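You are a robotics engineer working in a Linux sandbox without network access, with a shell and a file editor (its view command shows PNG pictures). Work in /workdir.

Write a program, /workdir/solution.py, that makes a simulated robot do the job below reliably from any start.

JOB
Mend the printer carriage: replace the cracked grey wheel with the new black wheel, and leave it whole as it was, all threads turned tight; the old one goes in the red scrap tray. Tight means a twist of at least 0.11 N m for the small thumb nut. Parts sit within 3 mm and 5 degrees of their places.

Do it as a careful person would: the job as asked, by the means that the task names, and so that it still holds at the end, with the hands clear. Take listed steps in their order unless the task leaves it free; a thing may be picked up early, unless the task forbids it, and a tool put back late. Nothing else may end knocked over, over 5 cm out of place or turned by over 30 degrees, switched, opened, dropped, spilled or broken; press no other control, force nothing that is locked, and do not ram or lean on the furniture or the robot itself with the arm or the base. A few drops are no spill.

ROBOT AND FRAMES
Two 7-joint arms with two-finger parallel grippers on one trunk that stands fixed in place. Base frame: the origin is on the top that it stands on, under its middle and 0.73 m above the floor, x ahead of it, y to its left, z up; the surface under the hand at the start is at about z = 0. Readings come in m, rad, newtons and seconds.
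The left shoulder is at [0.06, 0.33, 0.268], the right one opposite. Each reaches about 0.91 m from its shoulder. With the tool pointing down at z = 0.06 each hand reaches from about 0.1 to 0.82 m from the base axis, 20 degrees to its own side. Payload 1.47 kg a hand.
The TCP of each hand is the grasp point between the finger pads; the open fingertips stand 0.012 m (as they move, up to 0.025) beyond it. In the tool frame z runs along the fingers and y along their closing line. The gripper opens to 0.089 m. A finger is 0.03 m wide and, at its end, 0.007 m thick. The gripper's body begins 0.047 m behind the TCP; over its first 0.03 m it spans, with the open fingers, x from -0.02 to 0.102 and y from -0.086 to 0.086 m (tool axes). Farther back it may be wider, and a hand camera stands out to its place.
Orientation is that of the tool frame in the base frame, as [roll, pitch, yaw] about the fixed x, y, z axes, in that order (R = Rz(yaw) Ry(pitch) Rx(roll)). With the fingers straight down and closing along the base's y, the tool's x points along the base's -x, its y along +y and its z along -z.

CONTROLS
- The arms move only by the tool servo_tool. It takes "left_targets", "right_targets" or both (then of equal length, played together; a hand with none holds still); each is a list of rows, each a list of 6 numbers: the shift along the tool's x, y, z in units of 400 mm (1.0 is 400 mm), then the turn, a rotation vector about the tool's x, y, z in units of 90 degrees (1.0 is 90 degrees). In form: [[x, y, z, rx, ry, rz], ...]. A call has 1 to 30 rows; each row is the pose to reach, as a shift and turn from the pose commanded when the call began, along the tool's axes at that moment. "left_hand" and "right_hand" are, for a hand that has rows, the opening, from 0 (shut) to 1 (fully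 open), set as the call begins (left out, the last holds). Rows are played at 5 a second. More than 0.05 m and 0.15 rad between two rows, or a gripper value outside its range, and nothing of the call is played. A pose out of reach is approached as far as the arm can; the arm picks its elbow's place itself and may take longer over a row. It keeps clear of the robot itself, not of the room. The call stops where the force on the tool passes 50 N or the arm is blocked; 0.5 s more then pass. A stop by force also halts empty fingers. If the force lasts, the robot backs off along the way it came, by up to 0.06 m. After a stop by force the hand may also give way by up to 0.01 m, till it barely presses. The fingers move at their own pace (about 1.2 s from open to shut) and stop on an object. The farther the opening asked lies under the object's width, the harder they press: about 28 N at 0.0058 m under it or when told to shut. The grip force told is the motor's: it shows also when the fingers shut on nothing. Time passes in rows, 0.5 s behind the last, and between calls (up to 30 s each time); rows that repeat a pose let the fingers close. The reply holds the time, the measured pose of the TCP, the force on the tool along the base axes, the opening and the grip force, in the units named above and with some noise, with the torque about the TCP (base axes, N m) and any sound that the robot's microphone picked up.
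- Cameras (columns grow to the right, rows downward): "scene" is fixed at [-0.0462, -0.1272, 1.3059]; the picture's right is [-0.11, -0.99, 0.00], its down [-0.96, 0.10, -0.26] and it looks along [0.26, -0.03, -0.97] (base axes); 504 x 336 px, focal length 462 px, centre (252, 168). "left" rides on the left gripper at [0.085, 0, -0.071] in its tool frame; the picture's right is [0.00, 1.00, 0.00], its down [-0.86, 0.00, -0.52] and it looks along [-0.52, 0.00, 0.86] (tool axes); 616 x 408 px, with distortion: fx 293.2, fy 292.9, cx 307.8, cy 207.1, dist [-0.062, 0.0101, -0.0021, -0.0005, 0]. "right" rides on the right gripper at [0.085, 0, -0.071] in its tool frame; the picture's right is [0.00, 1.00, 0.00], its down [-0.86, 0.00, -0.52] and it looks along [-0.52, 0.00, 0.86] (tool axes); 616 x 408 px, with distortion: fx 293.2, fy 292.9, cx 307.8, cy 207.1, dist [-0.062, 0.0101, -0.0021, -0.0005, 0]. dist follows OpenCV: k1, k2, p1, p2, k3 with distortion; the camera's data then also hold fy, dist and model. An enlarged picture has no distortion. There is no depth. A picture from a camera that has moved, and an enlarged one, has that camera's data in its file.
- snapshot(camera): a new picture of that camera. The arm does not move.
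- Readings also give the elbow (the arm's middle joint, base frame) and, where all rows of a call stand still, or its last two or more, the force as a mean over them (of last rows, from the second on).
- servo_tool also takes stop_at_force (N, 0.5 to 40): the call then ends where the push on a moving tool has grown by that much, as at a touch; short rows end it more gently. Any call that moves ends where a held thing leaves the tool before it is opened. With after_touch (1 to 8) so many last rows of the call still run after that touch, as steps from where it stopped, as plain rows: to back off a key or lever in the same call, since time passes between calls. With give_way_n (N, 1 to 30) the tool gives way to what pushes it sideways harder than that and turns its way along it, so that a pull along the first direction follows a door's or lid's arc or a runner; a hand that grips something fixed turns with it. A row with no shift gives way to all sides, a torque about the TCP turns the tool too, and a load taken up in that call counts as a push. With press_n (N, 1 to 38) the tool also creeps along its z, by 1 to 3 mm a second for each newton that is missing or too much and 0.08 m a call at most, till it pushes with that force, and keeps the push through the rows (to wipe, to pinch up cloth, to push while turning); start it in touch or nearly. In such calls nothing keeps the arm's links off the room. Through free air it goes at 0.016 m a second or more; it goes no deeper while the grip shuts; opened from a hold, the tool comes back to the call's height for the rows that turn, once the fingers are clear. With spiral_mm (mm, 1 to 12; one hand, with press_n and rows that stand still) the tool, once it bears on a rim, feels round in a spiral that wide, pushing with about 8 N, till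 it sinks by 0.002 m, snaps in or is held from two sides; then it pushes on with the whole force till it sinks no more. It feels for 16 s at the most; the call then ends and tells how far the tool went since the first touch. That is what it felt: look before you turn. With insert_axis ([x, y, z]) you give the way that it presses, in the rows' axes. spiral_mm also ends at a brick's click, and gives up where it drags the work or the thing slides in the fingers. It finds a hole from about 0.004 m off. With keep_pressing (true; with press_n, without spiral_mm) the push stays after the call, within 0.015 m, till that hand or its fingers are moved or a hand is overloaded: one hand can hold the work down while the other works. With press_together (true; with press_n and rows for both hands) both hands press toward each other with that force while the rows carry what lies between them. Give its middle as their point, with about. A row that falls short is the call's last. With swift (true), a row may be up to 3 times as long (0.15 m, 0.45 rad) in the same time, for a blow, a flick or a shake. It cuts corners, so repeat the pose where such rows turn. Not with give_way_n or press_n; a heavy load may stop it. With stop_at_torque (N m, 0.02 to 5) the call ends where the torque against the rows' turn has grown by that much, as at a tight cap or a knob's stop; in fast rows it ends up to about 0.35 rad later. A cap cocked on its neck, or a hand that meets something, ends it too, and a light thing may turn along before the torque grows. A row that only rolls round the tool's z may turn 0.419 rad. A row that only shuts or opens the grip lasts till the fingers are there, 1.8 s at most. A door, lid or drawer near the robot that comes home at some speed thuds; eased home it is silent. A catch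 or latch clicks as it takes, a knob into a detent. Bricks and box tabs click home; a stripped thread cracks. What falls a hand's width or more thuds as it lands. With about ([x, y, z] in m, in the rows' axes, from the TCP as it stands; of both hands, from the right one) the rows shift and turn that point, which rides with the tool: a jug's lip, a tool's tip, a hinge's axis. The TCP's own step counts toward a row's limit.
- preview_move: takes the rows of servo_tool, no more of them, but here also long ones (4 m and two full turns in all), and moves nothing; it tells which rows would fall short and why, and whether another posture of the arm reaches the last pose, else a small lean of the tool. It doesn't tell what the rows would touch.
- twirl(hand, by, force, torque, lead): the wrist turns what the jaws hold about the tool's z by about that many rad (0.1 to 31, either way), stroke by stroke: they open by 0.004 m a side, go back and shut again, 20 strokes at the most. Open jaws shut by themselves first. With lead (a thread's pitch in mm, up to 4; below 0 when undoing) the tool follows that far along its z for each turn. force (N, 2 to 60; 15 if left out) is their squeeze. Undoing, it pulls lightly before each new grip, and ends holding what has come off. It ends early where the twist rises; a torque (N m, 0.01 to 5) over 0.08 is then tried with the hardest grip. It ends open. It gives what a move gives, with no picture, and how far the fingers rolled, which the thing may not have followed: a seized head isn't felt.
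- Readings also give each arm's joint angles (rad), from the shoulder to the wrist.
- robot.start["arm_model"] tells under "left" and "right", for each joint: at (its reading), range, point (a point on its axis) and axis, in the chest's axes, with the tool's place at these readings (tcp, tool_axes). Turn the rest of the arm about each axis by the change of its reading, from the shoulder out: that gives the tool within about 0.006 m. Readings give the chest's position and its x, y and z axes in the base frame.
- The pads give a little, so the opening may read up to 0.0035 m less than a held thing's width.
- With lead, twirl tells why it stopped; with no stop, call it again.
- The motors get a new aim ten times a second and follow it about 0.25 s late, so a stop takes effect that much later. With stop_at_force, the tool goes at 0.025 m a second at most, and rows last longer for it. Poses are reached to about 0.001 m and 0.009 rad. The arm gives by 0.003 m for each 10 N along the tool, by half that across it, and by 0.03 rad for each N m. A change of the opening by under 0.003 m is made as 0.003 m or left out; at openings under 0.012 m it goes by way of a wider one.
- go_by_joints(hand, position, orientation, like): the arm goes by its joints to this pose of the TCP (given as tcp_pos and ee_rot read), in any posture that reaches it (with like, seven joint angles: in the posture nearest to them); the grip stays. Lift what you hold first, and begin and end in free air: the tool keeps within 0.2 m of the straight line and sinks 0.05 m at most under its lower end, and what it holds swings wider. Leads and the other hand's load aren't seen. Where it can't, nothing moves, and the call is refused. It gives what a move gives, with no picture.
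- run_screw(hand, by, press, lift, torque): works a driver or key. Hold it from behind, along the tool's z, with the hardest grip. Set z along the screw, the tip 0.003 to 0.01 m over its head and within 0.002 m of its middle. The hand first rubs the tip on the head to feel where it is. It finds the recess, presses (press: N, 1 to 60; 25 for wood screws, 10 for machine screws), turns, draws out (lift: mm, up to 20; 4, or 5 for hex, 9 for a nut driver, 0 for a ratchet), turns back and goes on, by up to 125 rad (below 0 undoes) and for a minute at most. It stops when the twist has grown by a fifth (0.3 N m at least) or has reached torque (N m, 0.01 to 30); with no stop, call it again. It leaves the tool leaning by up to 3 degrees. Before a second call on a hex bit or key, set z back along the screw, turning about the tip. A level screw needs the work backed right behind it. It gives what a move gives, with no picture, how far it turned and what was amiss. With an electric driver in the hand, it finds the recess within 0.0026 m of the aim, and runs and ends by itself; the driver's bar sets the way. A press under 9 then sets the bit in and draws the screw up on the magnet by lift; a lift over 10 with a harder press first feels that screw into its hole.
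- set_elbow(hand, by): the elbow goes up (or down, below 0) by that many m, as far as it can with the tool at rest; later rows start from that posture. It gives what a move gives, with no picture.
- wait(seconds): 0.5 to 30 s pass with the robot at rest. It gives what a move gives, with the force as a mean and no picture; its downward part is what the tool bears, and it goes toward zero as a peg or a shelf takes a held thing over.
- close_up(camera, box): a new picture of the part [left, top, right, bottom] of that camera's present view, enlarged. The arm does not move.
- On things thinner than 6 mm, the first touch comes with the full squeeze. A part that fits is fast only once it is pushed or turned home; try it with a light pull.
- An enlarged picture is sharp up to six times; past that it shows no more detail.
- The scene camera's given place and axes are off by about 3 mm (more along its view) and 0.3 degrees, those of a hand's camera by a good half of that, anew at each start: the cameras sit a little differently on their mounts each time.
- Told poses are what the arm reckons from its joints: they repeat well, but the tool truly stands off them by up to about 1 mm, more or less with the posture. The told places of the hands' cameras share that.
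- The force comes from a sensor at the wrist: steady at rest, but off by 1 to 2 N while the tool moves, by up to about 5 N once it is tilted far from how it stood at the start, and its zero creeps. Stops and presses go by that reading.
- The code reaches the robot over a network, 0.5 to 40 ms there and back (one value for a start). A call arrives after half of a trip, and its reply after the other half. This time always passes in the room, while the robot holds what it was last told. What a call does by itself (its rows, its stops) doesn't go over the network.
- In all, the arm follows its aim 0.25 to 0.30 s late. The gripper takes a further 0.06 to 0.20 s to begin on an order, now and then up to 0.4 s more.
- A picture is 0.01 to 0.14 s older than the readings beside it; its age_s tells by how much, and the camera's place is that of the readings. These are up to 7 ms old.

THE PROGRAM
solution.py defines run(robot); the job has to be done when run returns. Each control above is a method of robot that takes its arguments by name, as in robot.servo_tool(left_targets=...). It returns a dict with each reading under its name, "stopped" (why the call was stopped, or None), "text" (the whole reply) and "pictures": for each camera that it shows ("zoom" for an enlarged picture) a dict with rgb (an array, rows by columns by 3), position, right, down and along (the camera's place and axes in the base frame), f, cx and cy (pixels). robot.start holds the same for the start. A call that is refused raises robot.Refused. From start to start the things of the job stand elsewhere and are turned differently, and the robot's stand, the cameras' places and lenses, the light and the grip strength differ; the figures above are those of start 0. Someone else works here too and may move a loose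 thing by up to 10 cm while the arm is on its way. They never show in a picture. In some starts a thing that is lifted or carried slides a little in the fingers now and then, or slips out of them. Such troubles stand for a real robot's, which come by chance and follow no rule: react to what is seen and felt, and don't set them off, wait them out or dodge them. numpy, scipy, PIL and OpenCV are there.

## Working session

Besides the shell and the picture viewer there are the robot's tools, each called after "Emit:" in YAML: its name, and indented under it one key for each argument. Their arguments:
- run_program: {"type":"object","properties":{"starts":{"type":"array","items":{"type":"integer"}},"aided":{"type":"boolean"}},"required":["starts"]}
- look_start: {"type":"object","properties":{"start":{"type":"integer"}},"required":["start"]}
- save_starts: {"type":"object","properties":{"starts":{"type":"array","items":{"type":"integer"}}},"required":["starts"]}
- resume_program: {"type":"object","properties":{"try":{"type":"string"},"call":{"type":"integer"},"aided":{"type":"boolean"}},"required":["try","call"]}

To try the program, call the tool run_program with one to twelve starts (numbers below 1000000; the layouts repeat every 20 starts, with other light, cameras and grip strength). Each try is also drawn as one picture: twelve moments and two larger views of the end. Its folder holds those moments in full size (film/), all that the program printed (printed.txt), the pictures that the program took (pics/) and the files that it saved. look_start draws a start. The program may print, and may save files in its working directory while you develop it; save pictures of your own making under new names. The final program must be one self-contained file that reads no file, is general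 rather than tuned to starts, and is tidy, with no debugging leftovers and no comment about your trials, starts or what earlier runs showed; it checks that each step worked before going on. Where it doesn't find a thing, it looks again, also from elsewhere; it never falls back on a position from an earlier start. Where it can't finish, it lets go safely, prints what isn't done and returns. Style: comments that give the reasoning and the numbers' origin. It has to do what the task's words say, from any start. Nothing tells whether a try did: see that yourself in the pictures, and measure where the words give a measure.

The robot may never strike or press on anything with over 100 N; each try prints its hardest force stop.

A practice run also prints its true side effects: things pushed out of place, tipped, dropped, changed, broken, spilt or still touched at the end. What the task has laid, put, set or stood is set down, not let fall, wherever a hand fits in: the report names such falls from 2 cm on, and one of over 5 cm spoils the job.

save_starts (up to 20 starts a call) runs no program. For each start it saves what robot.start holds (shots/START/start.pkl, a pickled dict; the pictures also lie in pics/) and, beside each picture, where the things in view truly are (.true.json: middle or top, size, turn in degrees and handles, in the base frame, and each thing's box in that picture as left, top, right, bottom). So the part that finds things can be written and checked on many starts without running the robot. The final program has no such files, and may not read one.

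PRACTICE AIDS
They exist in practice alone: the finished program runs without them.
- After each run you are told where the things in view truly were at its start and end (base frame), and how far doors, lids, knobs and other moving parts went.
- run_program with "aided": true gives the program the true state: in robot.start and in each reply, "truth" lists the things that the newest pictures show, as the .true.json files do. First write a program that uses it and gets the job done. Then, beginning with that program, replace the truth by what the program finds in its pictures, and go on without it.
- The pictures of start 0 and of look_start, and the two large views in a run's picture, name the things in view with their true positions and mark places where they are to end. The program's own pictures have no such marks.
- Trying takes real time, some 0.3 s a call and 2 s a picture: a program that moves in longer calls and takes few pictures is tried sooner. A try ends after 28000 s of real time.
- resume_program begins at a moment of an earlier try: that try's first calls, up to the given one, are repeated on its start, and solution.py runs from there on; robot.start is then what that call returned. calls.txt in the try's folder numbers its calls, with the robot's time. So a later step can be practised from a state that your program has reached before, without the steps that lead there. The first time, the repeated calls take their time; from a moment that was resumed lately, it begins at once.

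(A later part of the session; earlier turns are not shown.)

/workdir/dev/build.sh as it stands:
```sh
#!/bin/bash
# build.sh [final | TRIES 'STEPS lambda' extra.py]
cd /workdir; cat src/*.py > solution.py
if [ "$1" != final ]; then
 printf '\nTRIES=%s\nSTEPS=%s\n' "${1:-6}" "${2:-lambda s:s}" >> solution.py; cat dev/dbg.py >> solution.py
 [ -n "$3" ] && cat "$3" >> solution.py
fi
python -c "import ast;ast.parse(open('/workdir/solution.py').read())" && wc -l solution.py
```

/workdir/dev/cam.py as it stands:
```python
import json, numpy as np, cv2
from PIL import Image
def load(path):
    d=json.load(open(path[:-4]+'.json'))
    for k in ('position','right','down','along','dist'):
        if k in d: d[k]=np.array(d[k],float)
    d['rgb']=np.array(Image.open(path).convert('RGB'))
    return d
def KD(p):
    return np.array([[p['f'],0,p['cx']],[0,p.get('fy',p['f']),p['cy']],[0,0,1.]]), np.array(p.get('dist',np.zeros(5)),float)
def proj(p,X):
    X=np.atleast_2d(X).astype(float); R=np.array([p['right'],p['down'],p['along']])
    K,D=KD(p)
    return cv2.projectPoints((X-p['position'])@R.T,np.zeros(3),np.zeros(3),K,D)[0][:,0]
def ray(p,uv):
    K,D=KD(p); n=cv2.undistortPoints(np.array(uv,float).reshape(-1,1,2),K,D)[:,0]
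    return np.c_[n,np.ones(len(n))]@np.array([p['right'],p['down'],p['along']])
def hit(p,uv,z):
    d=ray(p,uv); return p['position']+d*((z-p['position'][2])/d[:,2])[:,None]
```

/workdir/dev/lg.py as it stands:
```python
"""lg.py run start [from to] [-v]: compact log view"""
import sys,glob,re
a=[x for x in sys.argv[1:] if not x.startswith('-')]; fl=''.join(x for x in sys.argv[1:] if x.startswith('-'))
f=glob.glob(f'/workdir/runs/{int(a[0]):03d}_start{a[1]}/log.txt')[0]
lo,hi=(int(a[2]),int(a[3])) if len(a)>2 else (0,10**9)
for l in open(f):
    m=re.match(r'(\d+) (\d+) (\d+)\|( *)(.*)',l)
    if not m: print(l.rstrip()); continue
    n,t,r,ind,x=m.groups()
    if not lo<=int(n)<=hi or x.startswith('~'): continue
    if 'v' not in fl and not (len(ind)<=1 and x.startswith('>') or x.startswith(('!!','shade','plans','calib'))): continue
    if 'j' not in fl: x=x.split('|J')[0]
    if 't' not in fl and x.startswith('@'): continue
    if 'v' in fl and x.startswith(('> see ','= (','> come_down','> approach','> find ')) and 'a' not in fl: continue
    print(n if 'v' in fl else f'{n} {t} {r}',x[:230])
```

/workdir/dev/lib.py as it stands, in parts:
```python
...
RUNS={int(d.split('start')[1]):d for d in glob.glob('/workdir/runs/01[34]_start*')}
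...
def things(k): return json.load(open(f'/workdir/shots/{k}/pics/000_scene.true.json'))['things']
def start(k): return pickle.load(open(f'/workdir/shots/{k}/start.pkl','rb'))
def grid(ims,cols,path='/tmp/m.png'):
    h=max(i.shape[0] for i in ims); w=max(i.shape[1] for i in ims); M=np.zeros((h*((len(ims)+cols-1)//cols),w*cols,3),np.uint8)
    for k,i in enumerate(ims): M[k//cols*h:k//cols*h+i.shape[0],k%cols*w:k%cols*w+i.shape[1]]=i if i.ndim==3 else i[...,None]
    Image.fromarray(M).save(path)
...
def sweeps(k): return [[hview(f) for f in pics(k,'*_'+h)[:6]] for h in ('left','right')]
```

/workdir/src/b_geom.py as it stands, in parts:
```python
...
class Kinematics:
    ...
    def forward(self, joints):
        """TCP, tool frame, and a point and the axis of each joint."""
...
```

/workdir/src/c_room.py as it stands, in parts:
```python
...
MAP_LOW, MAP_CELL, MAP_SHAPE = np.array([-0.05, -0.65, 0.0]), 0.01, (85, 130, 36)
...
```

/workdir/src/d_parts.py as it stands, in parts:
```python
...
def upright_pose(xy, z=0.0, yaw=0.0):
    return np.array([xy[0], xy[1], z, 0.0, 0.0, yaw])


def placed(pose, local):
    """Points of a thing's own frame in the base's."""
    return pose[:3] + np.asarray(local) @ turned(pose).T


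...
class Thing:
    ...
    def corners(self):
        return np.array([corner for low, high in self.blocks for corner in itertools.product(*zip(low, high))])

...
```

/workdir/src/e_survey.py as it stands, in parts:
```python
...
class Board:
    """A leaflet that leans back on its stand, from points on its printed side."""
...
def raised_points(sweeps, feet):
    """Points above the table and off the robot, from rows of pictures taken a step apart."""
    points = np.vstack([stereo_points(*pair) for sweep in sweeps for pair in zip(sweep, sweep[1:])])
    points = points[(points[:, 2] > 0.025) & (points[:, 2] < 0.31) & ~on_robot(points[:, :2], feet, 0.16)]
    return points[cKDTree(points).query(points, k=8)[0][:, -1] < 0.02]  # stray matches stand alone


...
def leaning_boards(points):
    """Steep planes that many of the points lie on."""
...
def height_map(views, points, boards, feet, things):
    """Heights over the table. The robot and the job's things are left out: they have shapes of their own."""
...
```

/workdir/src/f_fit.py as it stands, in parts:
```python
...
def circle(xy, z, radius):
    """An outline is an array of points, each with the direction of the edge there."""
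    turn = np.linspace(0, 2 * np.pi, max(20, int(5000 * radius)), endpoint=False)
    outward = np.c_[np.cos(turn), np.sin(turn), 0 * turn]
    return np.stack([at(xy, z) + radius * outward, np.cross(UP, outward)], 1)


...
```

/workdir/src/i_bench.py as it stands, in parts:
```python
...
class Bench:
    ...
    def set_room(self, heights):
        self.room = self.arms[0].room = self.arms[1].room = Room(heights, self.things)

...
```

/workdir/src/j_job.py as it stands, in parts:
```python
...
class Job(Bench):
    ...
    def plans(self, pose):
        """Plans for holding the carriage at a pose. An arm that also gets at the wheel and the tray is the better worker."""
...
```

```bash
cd /workdir; sed -n 271,520p src/j_job.py
```

```text
    def free_rolls(self, nut, seed=None):
        """The working arm's stances over a nut, and the first and last of those that it can roll through."""
        stances, other = rolled_stances(self.arm.kinematics, self.on_stud(nut, 0), seed), self.arm.other.stance()
        first, last = free_stroke([min(self.room.gap(s, [self.carriage]), s.gap_to_arm(other)) for s in stances])
        if ROLLS[last] - ROLLS[first] < 1.0:
            raise Stuck(f"there is no room to turn the {nut.name}")
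        return stances, first, last

    def mid_stroke(self, nut, foot):
        """Tool poses on a nut, from the middle of its free roll outward."""
        stances, first, last = self.free_rolls(nut)
        order = sorted(range(first, last + 1, 3), key=lambda k: abs(2 * k - first - last))
        return [(self.on_stud(nut, foot)[:3] + GRIP_RISE * UP, stances[k].frame) for k in order]

    def run_nut(self, nut, angle, sink, step=0.4, **options):
        """Runs the nut between the jaws along its thread, in strokes as long as the wrist allows; ends gripping it.

        Each stroke presses down by `sink`, which makes the carriage stand firmer. Tells whether one was stopped.
        """
        arm, sense = self.arm, np.sign(angle)
        _, first, last = self.free_rolls(nut, arm.joints)
        now, (begin, end) = arm.joints[6] * arm.kinematics.roll_sense, ROLLS[[first, last]][::int(sense)]
        angle, pressed = abs(angle), 0.0
        while angle > 0.05:
            if (end - now) * sense < min(angle, 0.5):
                back = min(abs(end - begin), angle) - (end - now) * sense
                if arm.roll(-sense * back, RUN_OPEN, -pressed):
                    raise Stuck(f"the {arm.name} hand met something")
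                now, pressed = now - sense * back, 0.0
            turn = min(angle, (end - now) * sense, 26 * step)
            if arm.roll(sense * turn, RUN_GRIP, sink - pressed, LEAD, step, **options):
                return True
            now, angle, pressed = now + sense * turn, angle - turn, sink
            nut.foot = float(np.clip(nut.foot - sense * turn * LEAD, NUT_SEAT, NUT_FREE))
        return False

    def unscrew(self, nut):
        arm = self.arm
        position, frame = self.approach(self.carriage, lambda: self.mid_stroke(nut, nut.foot), NUT_OPEN)
        self.come_down(position, frame, self.carriage)
        empty, angle = arm.bearing(), (NUT_FREE - nut.foot) / LEAD + 3.0
        for _ in range(4):
            if self.run_nut(nut, -angle, 0.0004):
                raise Stuck(f"the {arm.name} hand met something")
            # Pulled up, a nut that is still on its thread tips the 3 N carriage; a free one weighs 0.4 N.
            arm.rows([[0, 0, -0.002, 0, 0, 0]])
            free = arm.bearing() > empty - 1.1
            if free:
                self.grab(nut, upright_pose(arm.position, arm.position[2] - GRIP_RISE))
                return self.draw_off(empty)
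            arm.rows([[0, 0, 0.0016, 0, 0, 0]])
            angle = 2 * np.pi
        raise Stuck(f"the {nut.name} doesn't come off its thread")

    def screw_down(self, nut):
        """Runs a nut down till it is snug. The jaws are round it."""
        # Where the thread takes hold is known to 2 rad or so; from there on, slow rows keep the late stop small.
        self.run_nut(nut, (nut.foot - NUT_SEAT) / LEAD - 3.0, 0.0004) if nut.foot > NUT_SEAT + 3.5 * LEAD else None
        self.run_nut(nut, 12.0, 0.0012, 0.1, stop_at_torque=0.04)
        self.arm.grip(NUT_OPEN)

    # ---- parts off and on

    def draw_off(self, empty):
        """Lifts the load off its stud, and makes sure that the carriage stays behind."""
        arm = self.arm
        start, rise = arm.aim[0], STUD_TOP + 0.006 - arm.load_pose()[2]
        for up in (0.004, rise):
            arm.move(start + up * UP, step=0.004)
            if arm.bearing() < empty - 1.6:
                part, foot = arm.load, arm.load_pose()[2] - up
                arm.move(start, step=0.002)
                arm.load, part.foot = None, foot
                raise Stuck(f"the {part.name} takes the carriage with it")
        arm.move(at(start, CARRY_Z))

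    def lift_off(self, part):
        """Takes a part off the carriage, if it is on."""
        self.employ(self.worker)
        self.find(part)
        if part.foot is not None and part in self.nuts:
            self.unscrew(part)
        elif part.foot is not None:
            position, frame = self.approach(self.carriage, lambda: self.grasps(self.arm, part, self.on_stud(part)), part.opening)
            self.come_down(position, frame, self.carriage, 0.045)
            empty = self.arm.bearing()
            self.grab(part, self.on_stud(part))
            self.draw_off(empty)

    def take_off(self, part):
        self.lift_off(part)
        if self.arm.load:
            self.park()

    def pick_out_old(self):
        """The grey tyre is the lightest of the three."""
        self.look_at_carriage()
        view = self.arm.close_up(self.carriage.model, self.carriage.pose, 0.004)
        shades = [tyre_shade(view, upright_pose(spot, spot[2])) for spot in placed(self.carriage.pose, np.c_[STUDS, [WHEEL_SEAT] * 3])]
        if max(shades) < 1.3 * np.median(shades):
            self.arm.roll(-np.copysign(1.2, self.arm.joints[6] * self.arm.kinematics.roll_sense))
            raise Stuck("no wheel looks greyer than the others")
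        self.old.stud = self.new.stud = int(np.argmax(shades))

    def in_tray(self):
        """Looks whether the old wheel lies in the tray."""
        if self.old.pose is None or self.old.pose[2] < TRAY_FLOOR / 2 or not self.hover(self.old.pose, 0.16):
            return False
        self.see(self.old, self.old.pose)
        if self.old.pose is None:
            self.tray.pose, self.tray.last_seen = None, self.old.last_seen  # it may have been moved with the tray
            self.find(self.tray)
            self.find(self.old)
        return self.old.pose is not None and self.old.pose[2] > TRAY_FLOOR / 2

    def scrap(self):
        def poses(arm):
            return self.grasps(arm, self.old, upright_pose(self.tray.pose, TRAY_FLOOR))

        if self.old.foot is not None or self.old in self.missing():
            self.lift_off(self.old)
        if self.in_tray():
            return
        self.find(self.tray)
        arm = next((arm for arm in (self.arm, self.arm.other) if poses(arm)), self.arm)
        if self.arm.load and arm is not self.arm:
            self.park(arm)
        if not arm.load:
            self.fetch(self.old, arm)
        position, frame = self.approach(self.tray, lambda: poses(arm), self.old.opening)
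        if not arm.travel([(position + 0.04 * UP, frame)]):
            raise Stuck("there is no clear way into the tray")
        self.set_down(self.tray.pose, TRAY_FLOOR)
        if not self.in_tray():
            raise Stuck("the grey wheel isn't in the tray")

    def thread_on(self, part, foot):
        """Lowers the load over its stud till it bears at this height. The jaws stay shut."""
        arm = self.arm

        def poses():
            if part in self.nuts:
                return self.mid_stroke(part, foot)
            targets = [tool_pose(pose, arm.grasp) for pose in part.spun(self.on_stud(part, foot))]
            return arm.clear_poses(targets, part.opening, [self.carriage])

        _, frame = self.approach(self.carriage, poses, part.opening)
        yaw = yaw_of(frame @ arm.grasp[1]) if part.round else self.carriage.pose[5]
        self.come_down(*tool_pose(upright_pose(self.on_stud(part, 0), STUD_TOP + 0.012, yaw), arm.grasp), self.carriage, 0.0)
        if not self.see_in_hand():
            raise Stuck(f"the {part.name} sits askew in the fingers")
        yaw = arm.load_pose()[5] if part.round else yaw
        above = self.on_stud(part, STUD_TOP + 0.002)
        # The chamfers find a stud from 0.001 m off; if it bears on the stud's end instead, try a ring of that size.
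        for nudge in [np.zeros(3)] + [0.0012 * rot_z(k * np.pi / 3)[:, 0] for k in (0, 3, 1, 4, 2, 5)]:
            position, frame = tool_pose(upright_pose(above[:3] + nudge, above[2], yaw), arm.grasp)
            arm.settle(position, frame, stop_at_force=6)
            for force in (4.0, 10.0):
                height = arm.load_pose()[2] - self.carriage.pose[2]
                arm.feel_down(height - foot + 0.002, force)
                height = arm.load_pose()[2] - self.carriage.pose[2]
                if height < foot + 0.0018:
                    arm.load, part.foot = None, foot
                    return
                if height > STUD_TOP - 0.002:
                    break
            arm.move(position, frame, step=0.004)
        raise Stuck(f"the {part.name} doesn't go over its stud")

    def put_on(self, part):
        arm, is_nut = self.worker, part in self.nuts
        if arm.load is part and not self.see_in_hand():
            self.park()
        if part.foot is None and not arm.load:
            self.find(self.carriage)
            sides = [side for side in (1, -1) if self.grasps(arm, part, self.on_stud(part, part.seat), [side])]
            self.fetch(part, arm, sides or (1, -1))
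        self.employ(arm)
        if arm.load:
            self.thread_on(part, NUT_FREE if is_nut else part.seat)
            origin, axes = arm.grasp
            # A nut that isn't on the wrist's axis would be dragged round in a circle; grip it anew.
            if not is_nut or np.hypot(*origin[:2]) > 0.0008 or axes[2, 2] > -0.9995:
                arm.grip(part.opening)
                if is_nut:
                    arm.settle(self.on_stud(part)[:3] + GRIP_RISE * UP, tool_frame(yaw_of(arm.frame)), stop_at_force=8)
        elif is_nut:
            self.come_down(*self.approach(self.carriage, lambda: self.mid_stroke(part, part.foot), NUT_OPEN), self.carriage)
        if is_nut:
            self.screw_down(part)
        self.let_go()
        self.look_at_carriage()
        self.see_on_stud(part)
        if part.foot is None or part.foot > part.seat + 0.0012:
            part.last_seen = self.on_stud(part, 0)[:2]
            raise Stuck(f"the {part.name} isn't down on its seat")
        part.foot = part.seat

    # ---- the whole

    def attempt(self, step, tries=6):
        """Runs a step; after a mishap, clears the hands and runs it again."""
        for tried in range(tries):
            try:
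                if tried:
                    self.let_go()
                return step()
            except Stuck as trouble:
                print(f"Mishap: {trouble}.")
                if tried == tries - 1:
                    raise

    def clear_away(self):
        """Sets down what is held and brings both arms to rest, as far as that can be done."""
        def put_down():
            for arm in (arm for arm in self.arms if arm.load):
                self.employ(arm)
                self.park()

        for action in (self.let_go, put_down, self.let_go, self.arm.rest, self.arm.other.rest):
            try:
                action()
            except Stuck as trouble:
                print(f"While clearing away: {trouble}.")


def run(robot):
    job = Job(robot)
    steps = job.steps()
    for done, (_, step) in enumerate(steps):
        try:
            job.attempt(step)
        except Stuck:
            print("Not done: " + "; ".join(purpose for purpose, _ in steps[done:]) + ".")
            break
    else:
        print("The new wheel is on, the nuts are tight, and the old wheel is in the tray.")
    job.clear_away()
```

```bash
cd /workdir; ls runs | tail -20; python dev/lg.py 18 0 | cut -c1-170
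```

```text
014_start12
014_start14
014_start16
014_start18
014_start19
014_start4
014_start6
014_start7
014_start8
014_start9
015_start0
015_start2
015_start3
015_start9
016_start2
017_start11
018_start0
018_start10
018_start2
018_start9
0 0 0 > find_all 
44 48 54 > loosen 
47 52 61 plans [ 0.298 -0.097  0.     0.     0.     5.721] [('r', 0, 42, 10), ('r', 0, 42, 10), ('r', 0, 42, 10), ('r', 0, 42, 10), ('r', 0, 42, 10), ('r', 0, 48, 4), ('r
64 77 81 calib [ 2.2  -1.22 -0.08 -0.85 -4.69 -0.79] [ 0.2996 -0.0948 -0.0001  0.0038 -0.0037  5.7191]
129 184 456 > take_off  thumb nut 1
164 273 680 !! the thumb nut 1 slipped out of the fingers
164 273 680 !! the thumb nut 1 slipped out of the fingers
164 273 680 !! the thumb nut 1 slipped out of the fingers
164 273 680 > let_go 
167 276 681 > take_off  thumb nut 1
182 291 695 > take_off  thumb nut 2
221 389 935 > take_off  thumb nut 3
261 482 1130 > take_off  back plate
282 511 1159 > pick_out_old 
286 514 1162 shade 1.16
286 514 1162 shade 0.2
286 514 1162 shade 0.18
286 514 1162 > scrap 
312 548 1197 > put_on  black wheel
323 577 1215 !! the fingers didn't shut on the black wheel
323 577 1215 !! the fingers didn't shut on the black wheel
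323 577 1215 !! the fingers didn't shut on the black wheel
323 577 1215 !! the fingers didn't shut on the black wheel
323 577 1215 > let_go 
326 581 1217 > put_on  black wheel
390 691 1309 > put_on  back plate
418 726 1342 > put_on  thumb nut 1
418 726 1345 !! the right hand can't get at the thumb nut 1
418 726 1345 !! the right hand can't get at the thumb nut 1
418 726 1345 !! the right hand can't get at the thumb nut 1
418 726 1345 !! the right hand can't get at the thumb nut 1
418 726 1345 > let_go 
418 726 1345 > put_on  thumb nut 1
418 726 1349 !! the right hand can't get at the thumb nut 1
418 726 1349 !! the right hand can't get at the thumb nut 1
418 726 1349 !! the right hand can't get at the thumb nut 1
418 726 1349 !! the right hand can't get at the thumb nut 1
418 726 1349 > let_go 
418 726 1349 > let_go 
```

```bash
cd /workdir; ls runs/018_start0 runs/018_start0/film; cat runs/018_start0/printed.txt | tail -30
```

```text
runs/018_start0:
calls.txt
film
film.png
log.txt
pics
printed.txt
solution.py

runs/018_start0/film:
00_0s.png
01_26s.png
02_68s.png
03_95s.png
04_121s.png
05_162s.png
06_228s.png
07_288s.png
08_361s.png
09_450s.png
10_638s.png
11_740s.png
Mishap: the thumb nut 1 slipped out of the fingers.
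Mishap: the fingers didn't shut on the black wheel.
Mishap: the right hand can't get at the thumb nut 1.
Mishap: the right hand can't get at the thumb nut 1.
Not done: put on the thumb nut 1; put on the thumb nut 2; put on the thumb nut 3; turn the nuts tight; put the carriage back in its place; see that the cracked wheel is in the tray.
calls 420 clock 739.5 real 1357
```

```bash
cd /workdir; python dev/lg.py 18 0 126 182 -v -t | cut -c1-200
```

```text
126 # se l hand=1.0 n=1 P 265.5,-48.4,47.3 148 F -2.0,2.6,-0.4 T -0.14 w 0.0889  
127 # se l n=5 P 242.2,-35.9,90.7 148 F -2.3,2.7,-0.4 T -0.13 w 0.0889  
128 # go l  P 242.3,-35.5,200.5 148 F -2.1,2.6,-0.6 T -0.14 w 0.0889  
129 # go l  P 329.8,490.2,359.8 90 F -0.4,0.4,0.0 T -0.01 w 0.0889  
129 > take_off  thumb nut 1
129 > lift_off  thumb nut 1
129 > unscrew  thumb nut 1
130 # go r  P 292.3,-101.0,360.1 53 F 0.4,-0.2,0.5 T 0.01 w 0.0353  
131 # se r hand=0.36 n=1 P 292.4,-101.9,360.4 53 F 0.3,0.0,0.5 T 0.01 w 0.0319  
132 # se r hand=0.36 n=6 P 292.2,-102.0,169.7 52 F 0.4,-0.2,0.7 T 0.01 w 0.0319  
133 @ clos r he 306,-87,44/-31 wh 97,53,5/-124 wh 299,-45,59/-31 wh 347,-74,59/-31 pl 312,-78,70/-31 nu 301,-96,84/23 nu 299,-45,84/26 nu 347,-74,84/44 GW 301,-96,59/-31 tr 302,-234,4/37 tr 302,-234,1
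133 fit 300.0,-96.8,-0.1 329.1 d 0.3,-0.4,0.0,0.0,0.0,0.1 s 0.91
134 # se r n=1 P 300.2,-97.2,169.9 52 F 0.2,-0.2,0.6 T 0.01 w 0.0319  
135 # se r n=1 P 300.0,-97.4,144.6 53 F 0.3,-0.1,0.5 T 0.01 w 0.0319  
136 # se r force=8 n=2 P 299.8,-97.1,108.4 53 F 0.3,-0.2,0.7 T 0.01 w 0.0319  
137 # se r force=8 n=1 P 300.0,-97.1,104.9 53 F 0.5,0.2,0.7 T 0.01 w 0.0319  
138 # se r n=3 P 300.0,-97.1,105.0 53 F 0.4,0.1,0.6 T 0.01 w 0.0319  
138 > run_nut  thumb nut 1 -40.6991 0.0004
139 # se r hand=0.225 n=10 P 300.1,-97.1,104.5 -156 F 0.2,-1.4,1.9 T 0.0 w 0.0217  
140 # se r hand=0.315 n=17 P 300.0,-96.6,105.0 -117 F 0.1,0.0,0.7 T 0.01 w 0.0277  
141 # se r hand=0.225 n=17 P 299.4,-96.7,105.8 -156 F 0.1,0.9,0.3 T -0.01 w 0.022  
142 # se r hand=0.315 n=17 P 300.4,-97.0,105.9 -117 F 0.0,0.0,0.3 T 0.01 w 0.0281  
143 # se r hand=0.225 n=17 P 299.2,-97.1,106.5 -156 F 0.2,-1.8,1.1 T 0.01 w 0.022  
144 # se r hand=0.315 n=17 P 300.1,-97.1,106.2 -117 F 0.2,-0.1,0.1 T 0.01 w 0.0277  
145 # se r hand=0.225 n=17 P 300.3,-96.4,106.5 -156 F 0.5,0.1,0.5 T 0.0 w 0.0217  
146 # se r hand=0.315 n=17 P 299.7,-96.8,107.3 -117 F 0.2,-0.4,0.2 T 0.0 w 0.0281  
147 # se r hand=0.225 n=17 P 299.4,-96.9,108.0 -156 F -0.5,-0.6,2.8 T -0.02 w 0.022  
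148 # se r hand=0.315 n=17 P 299.7,-96.5,107.7 -117 F 0.4,-0.1,0.3 T 0.01 w 0.0281  
149 # se r hand=0.225 n=17 P 300.1,-97.2,108.4 -156 F 0.6,0.0,0.6 T 0.0 w 0.022  
150 # se r hand=0.315 n=17 P 299.6,-96.8,108.3 -117 F 0.0,-0.1,0.2 T 0.01 w 0.0281  
151 # se r hand=0.225 n=17 P 300.2,-96.9,109.3 -156 F -0.4,-0.6,3.3 T -0.01 w 0.0217  
152 # se r hand=0.315 n=15 P 300.0,-96.5,109.7 -52 F 0.4,0.4,0.5 T 0.0 w 0.0281  
153 # se r hand=0.225 n=15 P 300.1,-96.6,109.2 -156 F 0.2,-0.2,0.6 T 0.0 w 0.022  
153 = False
154 # se r n=1 P 300.0,-96.9,111.1 -156 F 0.1,0.1,-0.1 T 0.0 w 0.022  
155 # se r n=3 P 300.0,-96.8,111.1 -156 F 0.3,0.0,0.0 T 0.01 w 0.022  
155 > grab  thumb nut 1 [ 0.3    -0.0968  0.0831  0.      0.      0.    ]
156 # se r hand=0.18 n=1 P 300.0,-96.8,111.0 -156 F 0.3,0.0,0.0 T 0.0 w 0.022  
156 > draw_off  0.5600
157 # se r n=2 P 299.8,-97.1,115.1 -156 F 0.5,0.0,0.0 T 0.01 w 0.022  
158 # se r n=3 P 299.7,-97.1,114.9 -156 F 0.3,0.0,0.1 T 0.01 w 0.022  
159 # se r n=2 P 300.1,-97.0,122.1 -156 F 0.3,0.0,-0.1 T 0.01 w 0.022  
160 # se r n=3 P 300.0,-97.0,121.9 -156 F 0.4,0.0,0.1 T 0.0 w 0.022  
161 # se r n=1 P 299.8,-97.2,145.8 -156 F 0.2,0.2,0.1 T 0.0 w 0.022  
161 > park 
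162 # se r n=20 P 348.2,-122.8,144.8 59 F 0.0,0.0,-0.3 T 0.01 w 0.022  
163 # se r n=13 P 380.6,-139.9,144.9 -36 F 0.5,0.3,0.1 T 0.01 w 0.022  
164 # se r force=8 n=3 P 380.1,-139.8,124.4 -36 F 0.5,0.1,0.0 T 0.02 w 0.0163 heard: thud stopped in row 1 (right hand): the held thing left the tool; the commanded pose is now the measured one 
164 !! the thumb nut 1 slipped out of the fingers
164 !! the thumb nut 1 slipped out of the fingers
164 !! the thumb nut 1 slipped out of the fingers
164 > let_go 
165 # se r hand=0.382 n=1 P 380.1,-139.8,124.3 -36 F 0.3,-0.0,0.4 T 0.01 w 0.0346  
166 # se r n=1 P 380.2,-140.1,144.7 -36 F 0.3,0.3,0.7 T 0.0 w 0.0346  
167 # se r n=1 P 380.1,-139.9,144.4 -36 F 0.2,0.0,0.3 T 0.01 w 0.0346  
167 > take_off  thumb nut 1
167 > lift_off  thumb nut 1
168 # se r hand=0.389 n=1 P 380.6,-140.4,169.8 -36 F 0.4,0.3,0.5 T 0.01 w 0.0346  
169 # se r hand=0.389 n=4 P 281.7,-70.3,170.0 -15 F 0.3,-0.1,0.6 T 0.01 w 0.0346  
170 @ clos r he 302,-86,44/-12 wh 97,53,5/-124 wh 281,-49,59/-12 wh 336,-61,59/-12 pl 305,-76,70/-12 nu 444,-245,7/-42 nu 281,-49,84/45 nu 336,-61,84/63 GW 300,-97,59/-12 tr 302,-234,4/37 tr 302,-234,
170 fit 299.3,-97.6,-0.1 348.4 d -0.7,-0.9,0.0,0.0,0.0,336.0 s 0.85
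170 fit 299.4,-97.6,-0.1 348.4 d -0.7,-0.9,0.0,0.0,0.0,336.7 s 0.71
171 # se r hand=0.389 n=1 P 275.1,-68.8,170.1 -15 F 0.3,0.1,0.4 T 0.0 w 0.0346  
172 @ clos r he 302,-86,44/-12 wh 97,53,5/-124 wh 281,-49,59/-12 wh 336,-61,59/-12 pl 305,-76,70/-12 nu 444,-245,7/-42 nu 281,-49,84/45 nu 336,-61,84/63 GW 300,-97,59/-12 tr 302,-234,4/37 tr 302,-234,
172 fit 299.0,-97.5,-0.1 348.3 d -0.3,0.2,0.0,0.0,0.0,-0.2 s 0.83
172 fit 299.0,-97.5,-0.1 348.4 d -0.3,0.2,0.0,0.0,0.0,0.6 s 0.68
173 # se r hand=1.0 n=4 P 274.7,-69.1,300.6 -15 F 0.6,0.1,-0.1 T 0.01 w 0.0885  
174 # se r hand=1.0 n=4 P 380.5,-140.4,299.9 -30 F 0.2,0.1,0.2 T 0.01 w 0.0885  
175 @ snap r he 302,-86,44/-12 wh 97,53,5/-124 wh 281,-49,59/-12 wh 336,-61,59/-12 pl 305,-76,70/-12 nu 444,-245,7/-42 nu 281,-49,84/45 nu 336,-61,84/63 GW 300,-97,59/-12 tr 302,-234,4/37 tr 302,-234,
176 # se r hand=1.0 n=9 P 380.0,-139.4,299.7 30 F 0.4,0.1,0.3 T 0.01 w 0.0885  
177 @ snap r he 302,-86,44/-12 wh 97,53,5/-124 wh 281,-49,59/-12 wh 336,-61,59/-12 pl 305,-76,70/-12 nu 444,-245,7/-42 nu 281,-49,84/45 nu 336,-61,84/63 GW 300,-97,59/-12 tr 302,-234,4/37 tr 302,-234,
178 # se r hand=1.0 n=9 P 380.2,-139.6,300.0 -30 F 0.2,0.2,0.2 T 0.01 w 0.0885  
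179 @ snap r he 302,-86,44/-12 wh 97,53,5/-124 wh 281,-49,59/-12 wh 336,-61,59/-12 pl 305,-76,70/-12 nu 444,-245,7/-42 nu 281,-49,84/45 nu 336,-61,84/63 GW 300,-97,59/-12 tr 302,-234,4/37 tr 302,-234,
179 > try_places  thumb nut 1 <3>
180 # se r hand=1.0 n=4 P 441.3,-247.2,300.2 -45 F 0.3,-0.1,0.7 T 0.01 w 0.0885  
181 # se r hand=1.0 n=3 P 440.7,-247.0,200.5 -45 F 0.3,0.1,0.5 T 0.01 w 0.0885  
182 @ clos r he 302,-86,44/-12 wh 97,53,5/-124 wh 281,-49,59/-12 wh 336,-61,59/-12 pl 305,-76,70/-12 nu 444,-245,7/-42 nu 281,-49,84/45 nu 336,-61,84/63 GW 300,-97,59/-12 tr 302,-234,4/37 tr 302,-234,
182 fit 442.7,-245.9,0.0 0.0 d 1.7,1.1,0.0,0.0,0.0,0.0 s 1.00
182 > take_off  thumb nut 2
182 > lift_off  thumb nut 2
182 > unscrew  thumb nut 2
```

View /workdir/runs/018_start0/film.png

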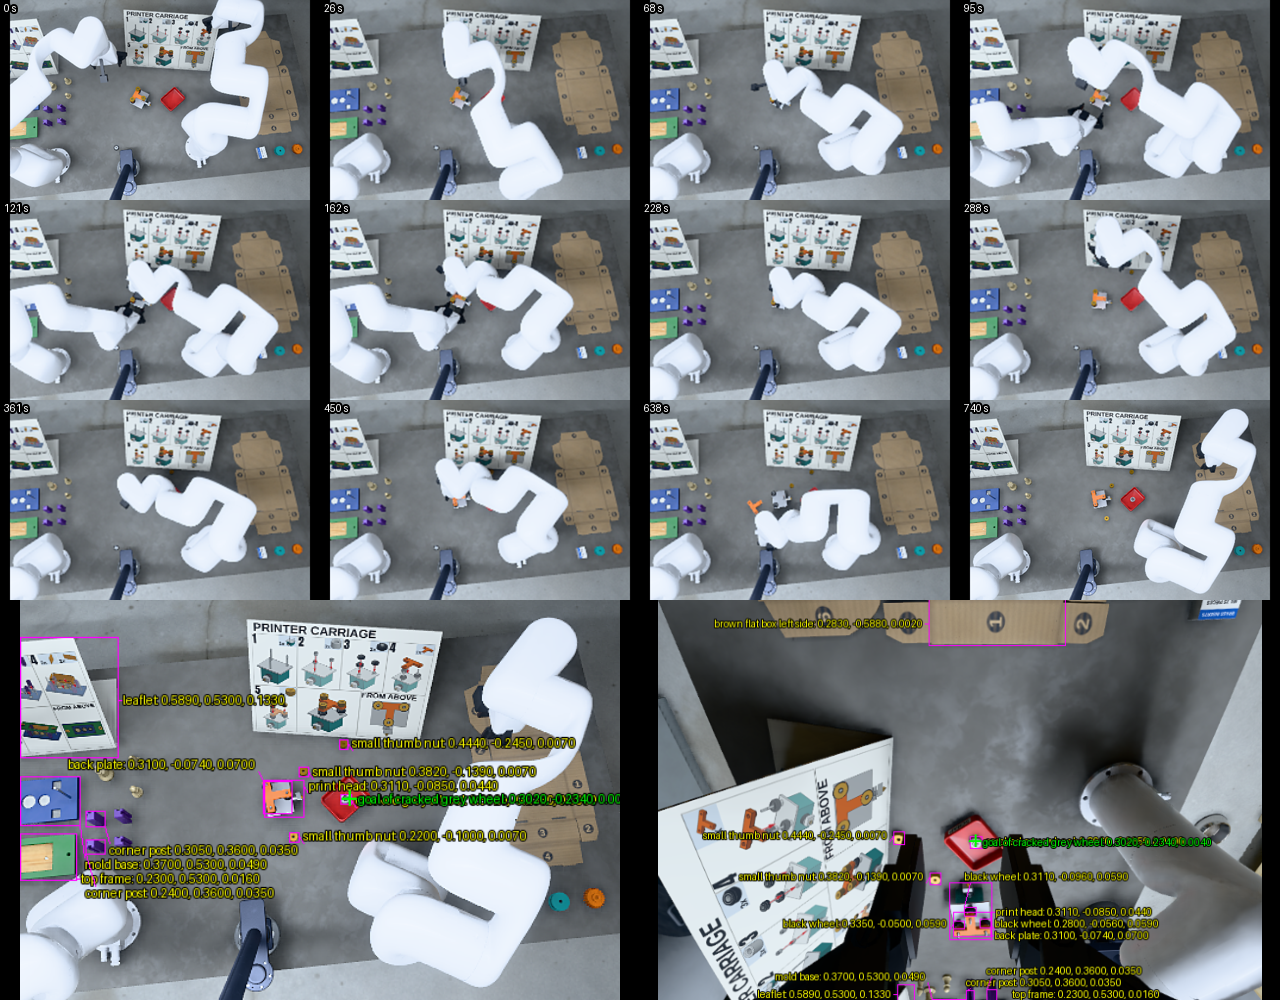

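```bash
cd /workdir; cat dev/lib.py; ls dev; ls runs | grep -E '^01[34]' | tr '\n' ' '; ls runs/014_start4 runs/018_start10/pics | head -50; nproc; free -g
```

```text
import sys,glob,os,json,pickle,time; sys.path.insert(0,'/workdir/dev')
from cam import load
from PIL import Image
for f in sorted(glob.glob('/workdir/src/[a-m]_*.py')): exec(compile(open(f).read(),f,'exec'))
RUNS={int(d.split('start')[1]):d for d in glob.glob('/workdir/runs/01[34]_start*')}
def pics(k,pat='*'): return [f for f in sorted(glob.glob(RUNS[k]+f'/pics/{pat}.png')) if not os.path.basename(f).startswith('000')]
def things(k): return json.load(open(f'/workdir/shots/{k}/pics/000_scene.true.json'))['things']
def start(k): return pickle.load(open(f'/workdir/shots/{k}/start.pkl','rb'))
def grid(ims,cols,path='/tmp/m.png'):
    h=max(i.shape[0] for i in ims); w=max(i.shape[1] for i in ims); M=np.zeros((h*((len(ims)+cols-1)//cols),w*cols,3),np.uint8)
    for k,i in enumerate(ims): M[k//cols*h:k//cols*h+i.shape[0],k%cols*w:k%cols*w+i.shape[1]]=i if i.ndim==3 else i[...,None]
    Image.fromarray(M).save(path)
def hview(f,opening=0.089):
    p=load(f); A=np.array([p['right'],p['down'],p['along']])
    if 'zoom' in f:
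        g=sorted(x for x in glob.glob(os.path.dirname(f)+'/*.png') if x<f and 'zoom' not in x)[-1]; q=load(g); A=np.array([q['right'],q['down'],q['along']])
    c,s=np.cos(np.radians(31.3)),np.sin(np.radians(31.3))
    F=A.T@np.array([[0,1,0],[-c,0,-s],[-s,0,c]]); U,_,V=np.linalg.svd(F); F=U@V
    return View(p,p['position']-F@[0.085,0,-0.071],F,hand_shape(opening)[0][:6])
def sweeps(k): return [[hview(f) for f in pics(k,'*_'+h)[:6]] for h in ('left','right')]
build.sh
cam.py
dbg.py
e1.py
e10.py
e11.py
e2.py
e20.py
e3.py
e4.py
e5.py
e6.py
e7.py
e8.py
e9.py
ed.py
kin0.py
lg.py
lib.py
mont.py
ov.py
ov2.py
t1.py
t2.py
t3.py
t4.py
t5.py
t6.py
truthroom.py
xlib.py
013_start0 013_start1 013_start2 013_start3 014_start10 014_start11 014_start12 014_start14 014_start16 014_start18 014_start19 014_start4 014_start6 014_start7 014_start8 014_start9 runs/014_start4:
calls.txt
film
film.png
pics
printed.txt
solution.py

runs/018_start10/pics:
000_left.json
000_left.png
000_right.json
000_right.png
000_scene.json
000_scene.png
007_left.json
007_left.png
009_left.json
009_left.png
011_left.json
011_left.png
013_left.json
013_left.png
015_left.json
015_left.png
018_left.json
018_left.png
020_left.json
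020_left.png
022_left.json
022_left.png
026_right.json
026_right.png
028_right.json
028_right.png
030_right.json
030_right.png
032_right.json
032_right.png
034_right.json
034_right.png
037_right.json
037_right.png
039_right.json
039_right.png
041_right.json
041_right.png
046_zoom.json
046_zoom.png
049_right.json
2
               total        used        free      shared  buff/cache   available
Mem:               3           0           3           0           0           3
Swap:              0           0           0
```

```bash
cd /workdir; python dev/lg.py 18 10 | cut -c1-170; python dev/lg.py 18 9 | cut -c1-120
```

```text
0 0 0 > find_all 
45 50 60 > loosen 
48 56 65 plans [ 0.205 -0.239  0.     0.     0.     3.291] []
48 56 67 plans [ 0.237 -0.207  0.     0.     0.     3.291] []
48 56 68 plans [ 0.228 -0.21   0.     0.     0.     3.731] []
48 56 69 plans [ 0.215 -0.194  0.     0.     0.     2.851] []
48 56 70 plans [ 0.25  -0.239  0.     0.     0.     3.291] []
48 56 72 plans [ 0.241 -0.242  0.     0.     0.     3.731] []
48 56 73 plans [ 0.26  -0.239  0.     0.     0.     2.851] []
48 56 74 plans [ 0.237 -0.27   0.     0.     0.     3.291] []
48 56 76 plans [ 0.246 -0.271  0.     0.     0.     2.851] []
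48 56 79 plans [ 0.295 -0.239  0.     0.     0.     3.291] []
48 56 80 plans [ 0.286 -0.242  0.     0.     0.     3.731] []
48 56 82 plans [ 0.305 -0.239  0.     0.     0.     2.851] [('l', 3, 42, 4), ('l', 3, 42, 4), ('l', 3, 42, 4)]
48 56 83 plans [ 0.269 -0.302  0.     0.     0.     3.291] []
48 56 84 plans [ 0.26  -0.306  0.     0.     0.     3.731] []
48 56 85 plans [ 0.278 -0.303  0.     0.     0.     2.851] []
48 56 88 plans [ 0.304 -0.338  0.     0.     0.     3.291] []
48 56 90 !! there is no place where both hands get at the carriage
48 56 90 !! there is no place where both hands get at the carriage
48 56 90 !! there is no place where both hands get at the carriage
48 56 90 > let_go 
48 56 90 > loosen 
50 83 106 plans [ 0.205 -0.239  0.     0.     0.     3.29 ] []
50 83 107 plans [ 0.237 -0.207  0.     0.     0.     3.29 ] []
50 83 109 plans [ 0.228 -0.21   0.     0.     0.     3.73 ] []
50 83 109 plans [ 0.214 -0.194  0.     0.     0.     2.85 ] []
50 83 111 plans [ 0.25  -0.239  0.     0.     0.     3.29 ] []
50 83 113 plans [ 0.241 -0.242  0.     0.     0.     3.73 ] []
50 83 114 plans [ 0.259 -0.239  0.     0.     0.     2.85 ] []
50 83 115 plans [ 0.237 -0.27   0.     0.     0.     3.29 ] []
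50 83 116 plans [ 0.246 -0.271  0.     0.     0.     2.85 ] []
50 83 119 plans [ 0.295 -0.239  0.     0.     0.     3.29 ] []
50 83 120 plans [ 0.286 -0.242  0.     0.     0.     3.73 ] []
50 83 122 plans [ 0.304 -0.239  0.     0.     0.     2.85 ] [('l', 3, 42, 4), ('l', 3, 42, 4), ('l', 3, 42, 4)]
50 83 124 plans [ 0.268 -0.302  0.     0.     0.     3.29 ] []
50 83 125 plans [ 0.26  -0.306  0.     0.     0.     3.73 ] []
50 83 125 plans [ 0.278 -0.303  0.     0.     0.     2.85 ] []
50 83 129 plans [ 0.304 -0.337  0.     0.     0.     3.29 ] []
50 83 129 plans [ 0.295 -0.341  0.     0.     0.     3.73 ] []
50 83 131 !! there is no place where both hands get at the carriage
50 83 131 !! there is no place where both hands get at the carriage
50 83 131 !! there is no place where both hands get at the carriage
50 83 131 > let_go 
50 83 131 > let_go 
0 0 0 > find_all 
44 46 53 > loosen 
47 51 60 plans [ 0.38  -0.086  0.     0.     0.     3.482] [('r', 2, 42, 10), ('l', 2, 42, 10), ('r', 1, 42, 8), ('r', 1
65 78 80 calib [-1.62  2.52 -1.91 -1.46 -0.94 -2.03] [ 0.3771 -0.0859 -0.0005 -0.0021 -0.0028  3.4866]
88 112 109 calib [-0.18 -0.54  0.81  3.58 -1.42  1.01] [ 0.3784 -0.0877  0.     -0.0054 -0.0032  3.4851]
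162 241 581 > take_off  thumb nut 1
201 336 797 > take_off  thumb nut 2
241 438 1027 > take_off  thumb nut 3
281 535 1246 > take_off  back plate
304 567 1281 > pick_out_old 
308 570 1284 shade 1.04
308 570 1284 shade 0.59
308 570 1284 shade 0.3
308 570 1284 > scrap 
334 604 1319 > put_on  black wheel
362 640 1353 !! the black wheel isn't down on its seat
362 640 1353 > let_go 
362 640 1353 > put_on  black wheel
368 644 1360 > put_on  back plate
396 678 1398 > put_on  thumb nut 1
455 795 1631 > put_on  thumb nut 2
504 904 1894 > put_on  thumb nut 3
549 1006 2158 > tighten 
551 1008 2162 plans [ 0.377 -0.091  0.     0.     0.     2.996] [('r', 1, 42, 9), ('r', 1, 42, 9), ('r', 1, 42, 9), ('l'
605 1139 2802 > go_home 
623 1164 2856 > scrap 
626 1166 2859 > let_go 
626 1166 2859 > let_go 
```

```bash
cd /workdir; cat > dev/off.py <<'EOF'
exec(open('/workdir/dev/lib.py').read())
np.set_printoptions(suppress=True,precision=3,linewidth=200)
class FakeRobot:
    class Refused(Exception): pass
    def __init__(s,k): s.start=start(k)
def truth_poses(k):
    T=things(k); out={}
    nuts=[t for t in T if 'thumb nut' in t['name']]
    return T
LAY={0:((.30,-.095),-32,(.097,.053),(.302,-.234)),1:((.202,-.018),-49,(.333,-.068),(.336,-.215)),2:((.554,-.02),169,(.396,-.046),(.272,.004)),3:((.338,-.093),-128,(.152,-.199),(.408,-.26)),4:((.247,-.304),-17,(.293,.001),(.405,-.102)),5:((.318,-.188),-50,(.261,-.073),(.274,-.328)),6:((.332,-.159),-107,(.12,-.191),(.3,-.31)),7:((.191,-.083),-55,(.175,.109),(.339,-.182)),8:((.274,-.278),-66,(.188,-.099),(.16,-.177)),9:((.377,-.087),-160,(.392,.041),(.24,-.087)),10:((.203,-.24),-171,(.153,.046),(.237,-.093)),11:((.147,.003),-90,(.27,-.062),(.26,-.145)),12:((.368,-.093),-57,(.21,-.248),(.31,-.269)),13:((.218,-.074),-46,(.225,-.365),(.306,-.24)),14:((.124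,-.117),-90,(.331,-.233),(.369,-.141)),15:((.295,-.152),-104,(.346,-.001),(.133,-.149)),16:((.206,.158),-136,(.339,-.004),(.193,-.048)),17:((.348,-.093),-124,(.155,-.108),(.195,-.265)),18:((.277,-.099),-85,(.133,-.191),(.213,-.281)),19:((.287,-.234),-98,(.38,-.173),(.3,-.36))}
def job(k):
    j=Job(FakeRobot(k)); c,yaw,w,t=LAY[k]
    j.carriage.pose=upright_pose(c,0,np.radians(yaw)); j.new.pose=upright_pose(w)
    ty=[x for x in things(k) if 'tray' in x['name'] and 'scrap' in x['name']]
    j.tray.pose=upright_pose(t,0,np.radians(ty[0].get('yaw',0)) if ty else 0)
    f=f'/tmp/room{k}.pkl'
    if not os.path.exists(f):
        S=sweeps(k); pts=raised_points(S,j.feet); b=leaning_boards(pts)
        pickle.dump((pts,[x.__dict__ for x in b],height_map(S[0]+S[1],pts,b,j.feet,j.things)),open(f,'wb'))
    j.pts,b,H=pickle.load(open(f,'rb')); j.boards=[]
    for d in b: x=Board.__new__(Board); x.__dict__.update(d); j.boards.append(x)
    j.set_room(H)
    for a in j.arms:
        p,F=a.kinematics.forward(a.rest_joints)[:2]; a.readings[a.name+'_joint angles']=a.rest_joints; a.readings[a.name+'_tcp_pos']=p; a.readings[a.name+'_ee_rot']=Rotation.from_matrix(F).as_euler('xyz'); a.aim=(p,F)
    return j
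def draw(j,extra=(),s=5):
    H=j.room.heights; im=np.dstack([np.clip(255-H/0.3*255-(H>0)*40,0,255).astype(np.uint8)]*3); im=cv2.resize(im,None,fx=s,fy=s,interpolation=cv2.INTER_NEAREST)
    P=lambda p:(int((p[1]-MAP_LOW[1])/MAP_CELL*s),int((p[0]-MAP_LOW[0])/MAP_CELL*s))
    for t in j.things:
        if t.pose is not None: cv2.polylines(im,[cv2.convexHull(np.array([P(c) for c in placed(t.pose,t.corners())],np.int32))],True,(255,0,0) if t is j.tray else (255,140,0) if t is j.carriage else (0,0,200),1)
    for f in j.feet: cv2.circle(im,P(f),int(5.2*s),(0,150,0),1)
    cv2.circle(im,P((0,0)),int(5.2*s),(0,150,0),1)
    for p,c in extra: cv2.circle(im,P(p),2,c,-1)
    return np.ascontiguousarray(im[::-1,::-1])
EOF
cat > dev/t7.py <<'EOF'
exec(open('/workdir/dev/off.py').read())
ims=[]
for k in sorted(RUNS):
    t=time.time(); j=job(k); P=j.plans(j.carriage.pose)
    print(k,[(p.worker.name[0],p.side,int(np.degrees(p.slope)+.5),round(float(p.gap)*1000)) for p in P[:5]],round(time.time()-t,1),flush=True)
    im=draw(j,s=3); cv2.putText(im,str(k),(5,20),0,.7,(255,0,0),2); ims.append(im)
grid(ims,4)
EOF
python dev/t7.py
```

```text
0 [('r', 0, 42, 10), ('r', 0, 42, 10), ('r', 0, 42, 10), ('r', 0, 42, 10), ('r', 0, 42, 10)] 4.7
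1 [('r', 2, 42, 10), ('l', 3, 42, 7)] 6.2
2 [('r', 1, 42, 8), ('r', 2, 42, 10), ('r', 1, 42, 8), ('r', 2, 42, 10), ('r', 1, 42, 8)] 4.2
3 [('r', 1, 42, 8), ('r', 1, 42, 8), ('r', 1, 42, 8), ('r', 1, 42, 8), ('r', 1, 42, 8)] 4.8
4 [] 3.6
6 [] 3.1
7 [('l', 3, 42, 7)] 5.4
8 [('l', 0, 42, 10), ('r', 0, 42, 10), ('r', 0, 42, 10), ('r', 0, 42, 10), ('r', 0, 48, 5)] 4.4
9 [('r', 2, 42, 10), ('l', 2, 42, 10), ('r', 1, 42, 8), ('r', 1, 42, 8), ('r', 1, 42, 8)] 5.3
10 [] 3.2
11 [('l', 3, 42, 7), ('r', 3, 42, 7), ('r', 3, 42, 7), ('l', 3, 42, 7), ('l', 3, 42, 7)] 5.0
12 [('r', 0, 48, 5)] 4.4
14 [] 4.0
16 [] 4.8
18 [] 2.6
19 [] 3.6
```

View /tmp/m.png

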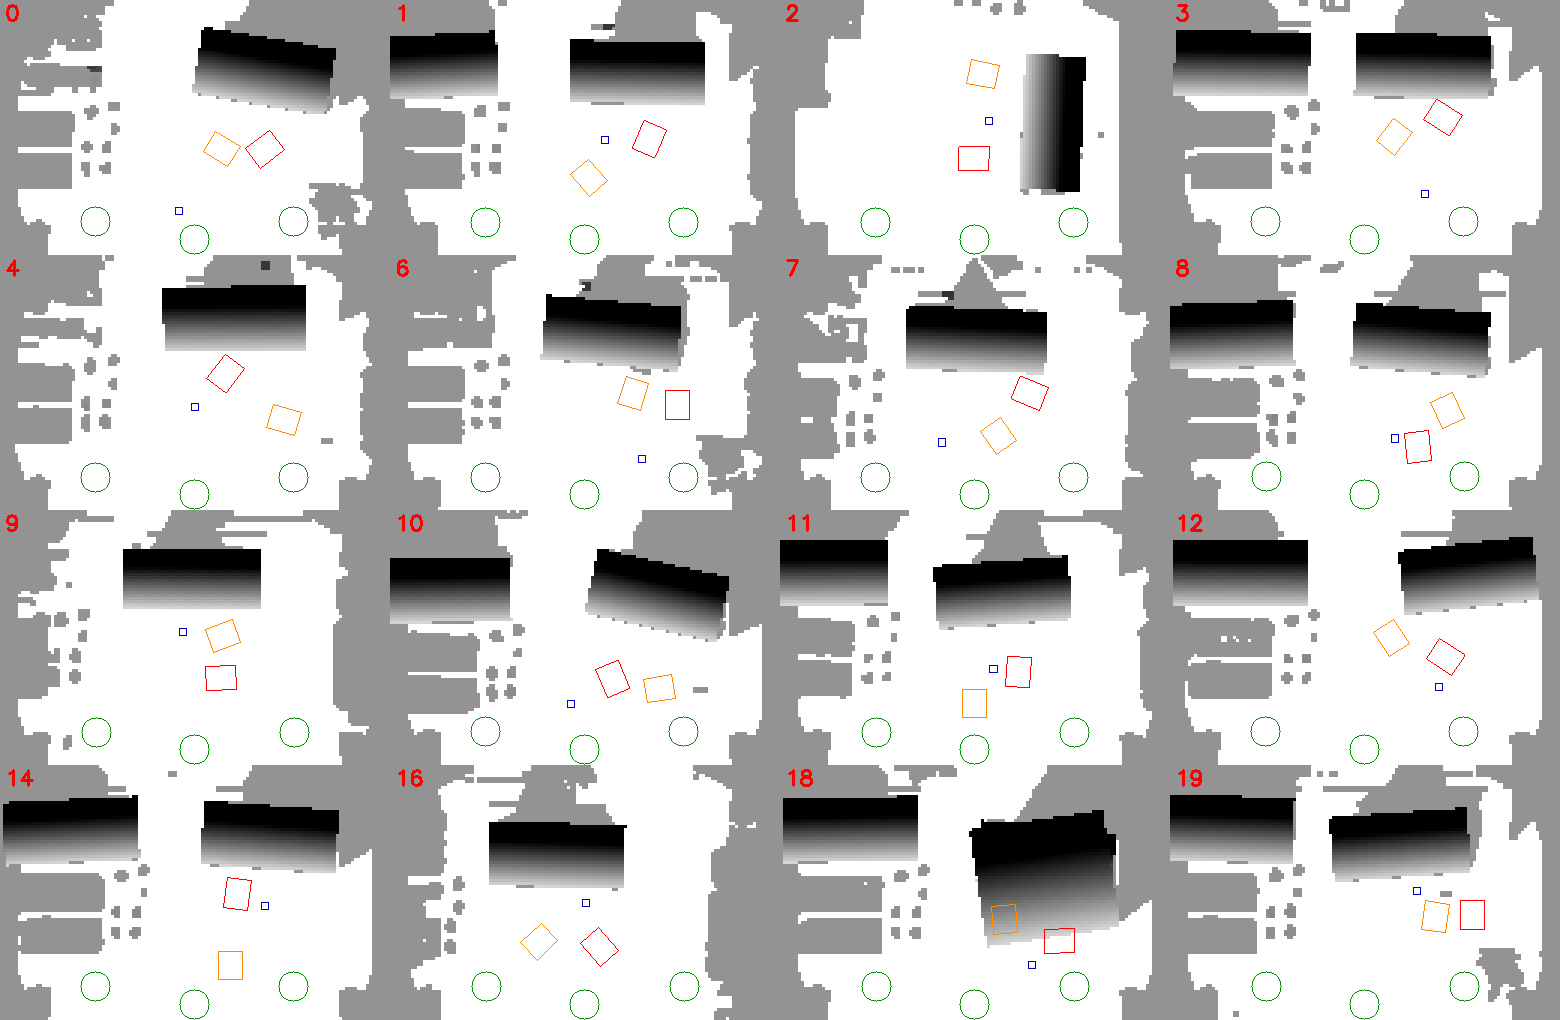

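```bash
cd /workdir; cat > dev/x_survey.py <<'EOF'
import pickle as _pk
_fa=Job.find_all
def find_all(self):
    try: _fa(self)
    finally: _pk.dump(dict(start={k:v for k,v in self.arm.robot.start.items() if k!='pictures'},poses=[t.pose for t in self.things],H=self.room.heights,boards=[b.__dict__ for b in self.boards]),open('state.pkl','wb'))
Job.find_all=find_all
Job.clear_away=lambda s:None
EOF
dev/build.sh 1 'lambda s:s[:1]' dev/x_survey.py
```

```text
2054 solution.py
```

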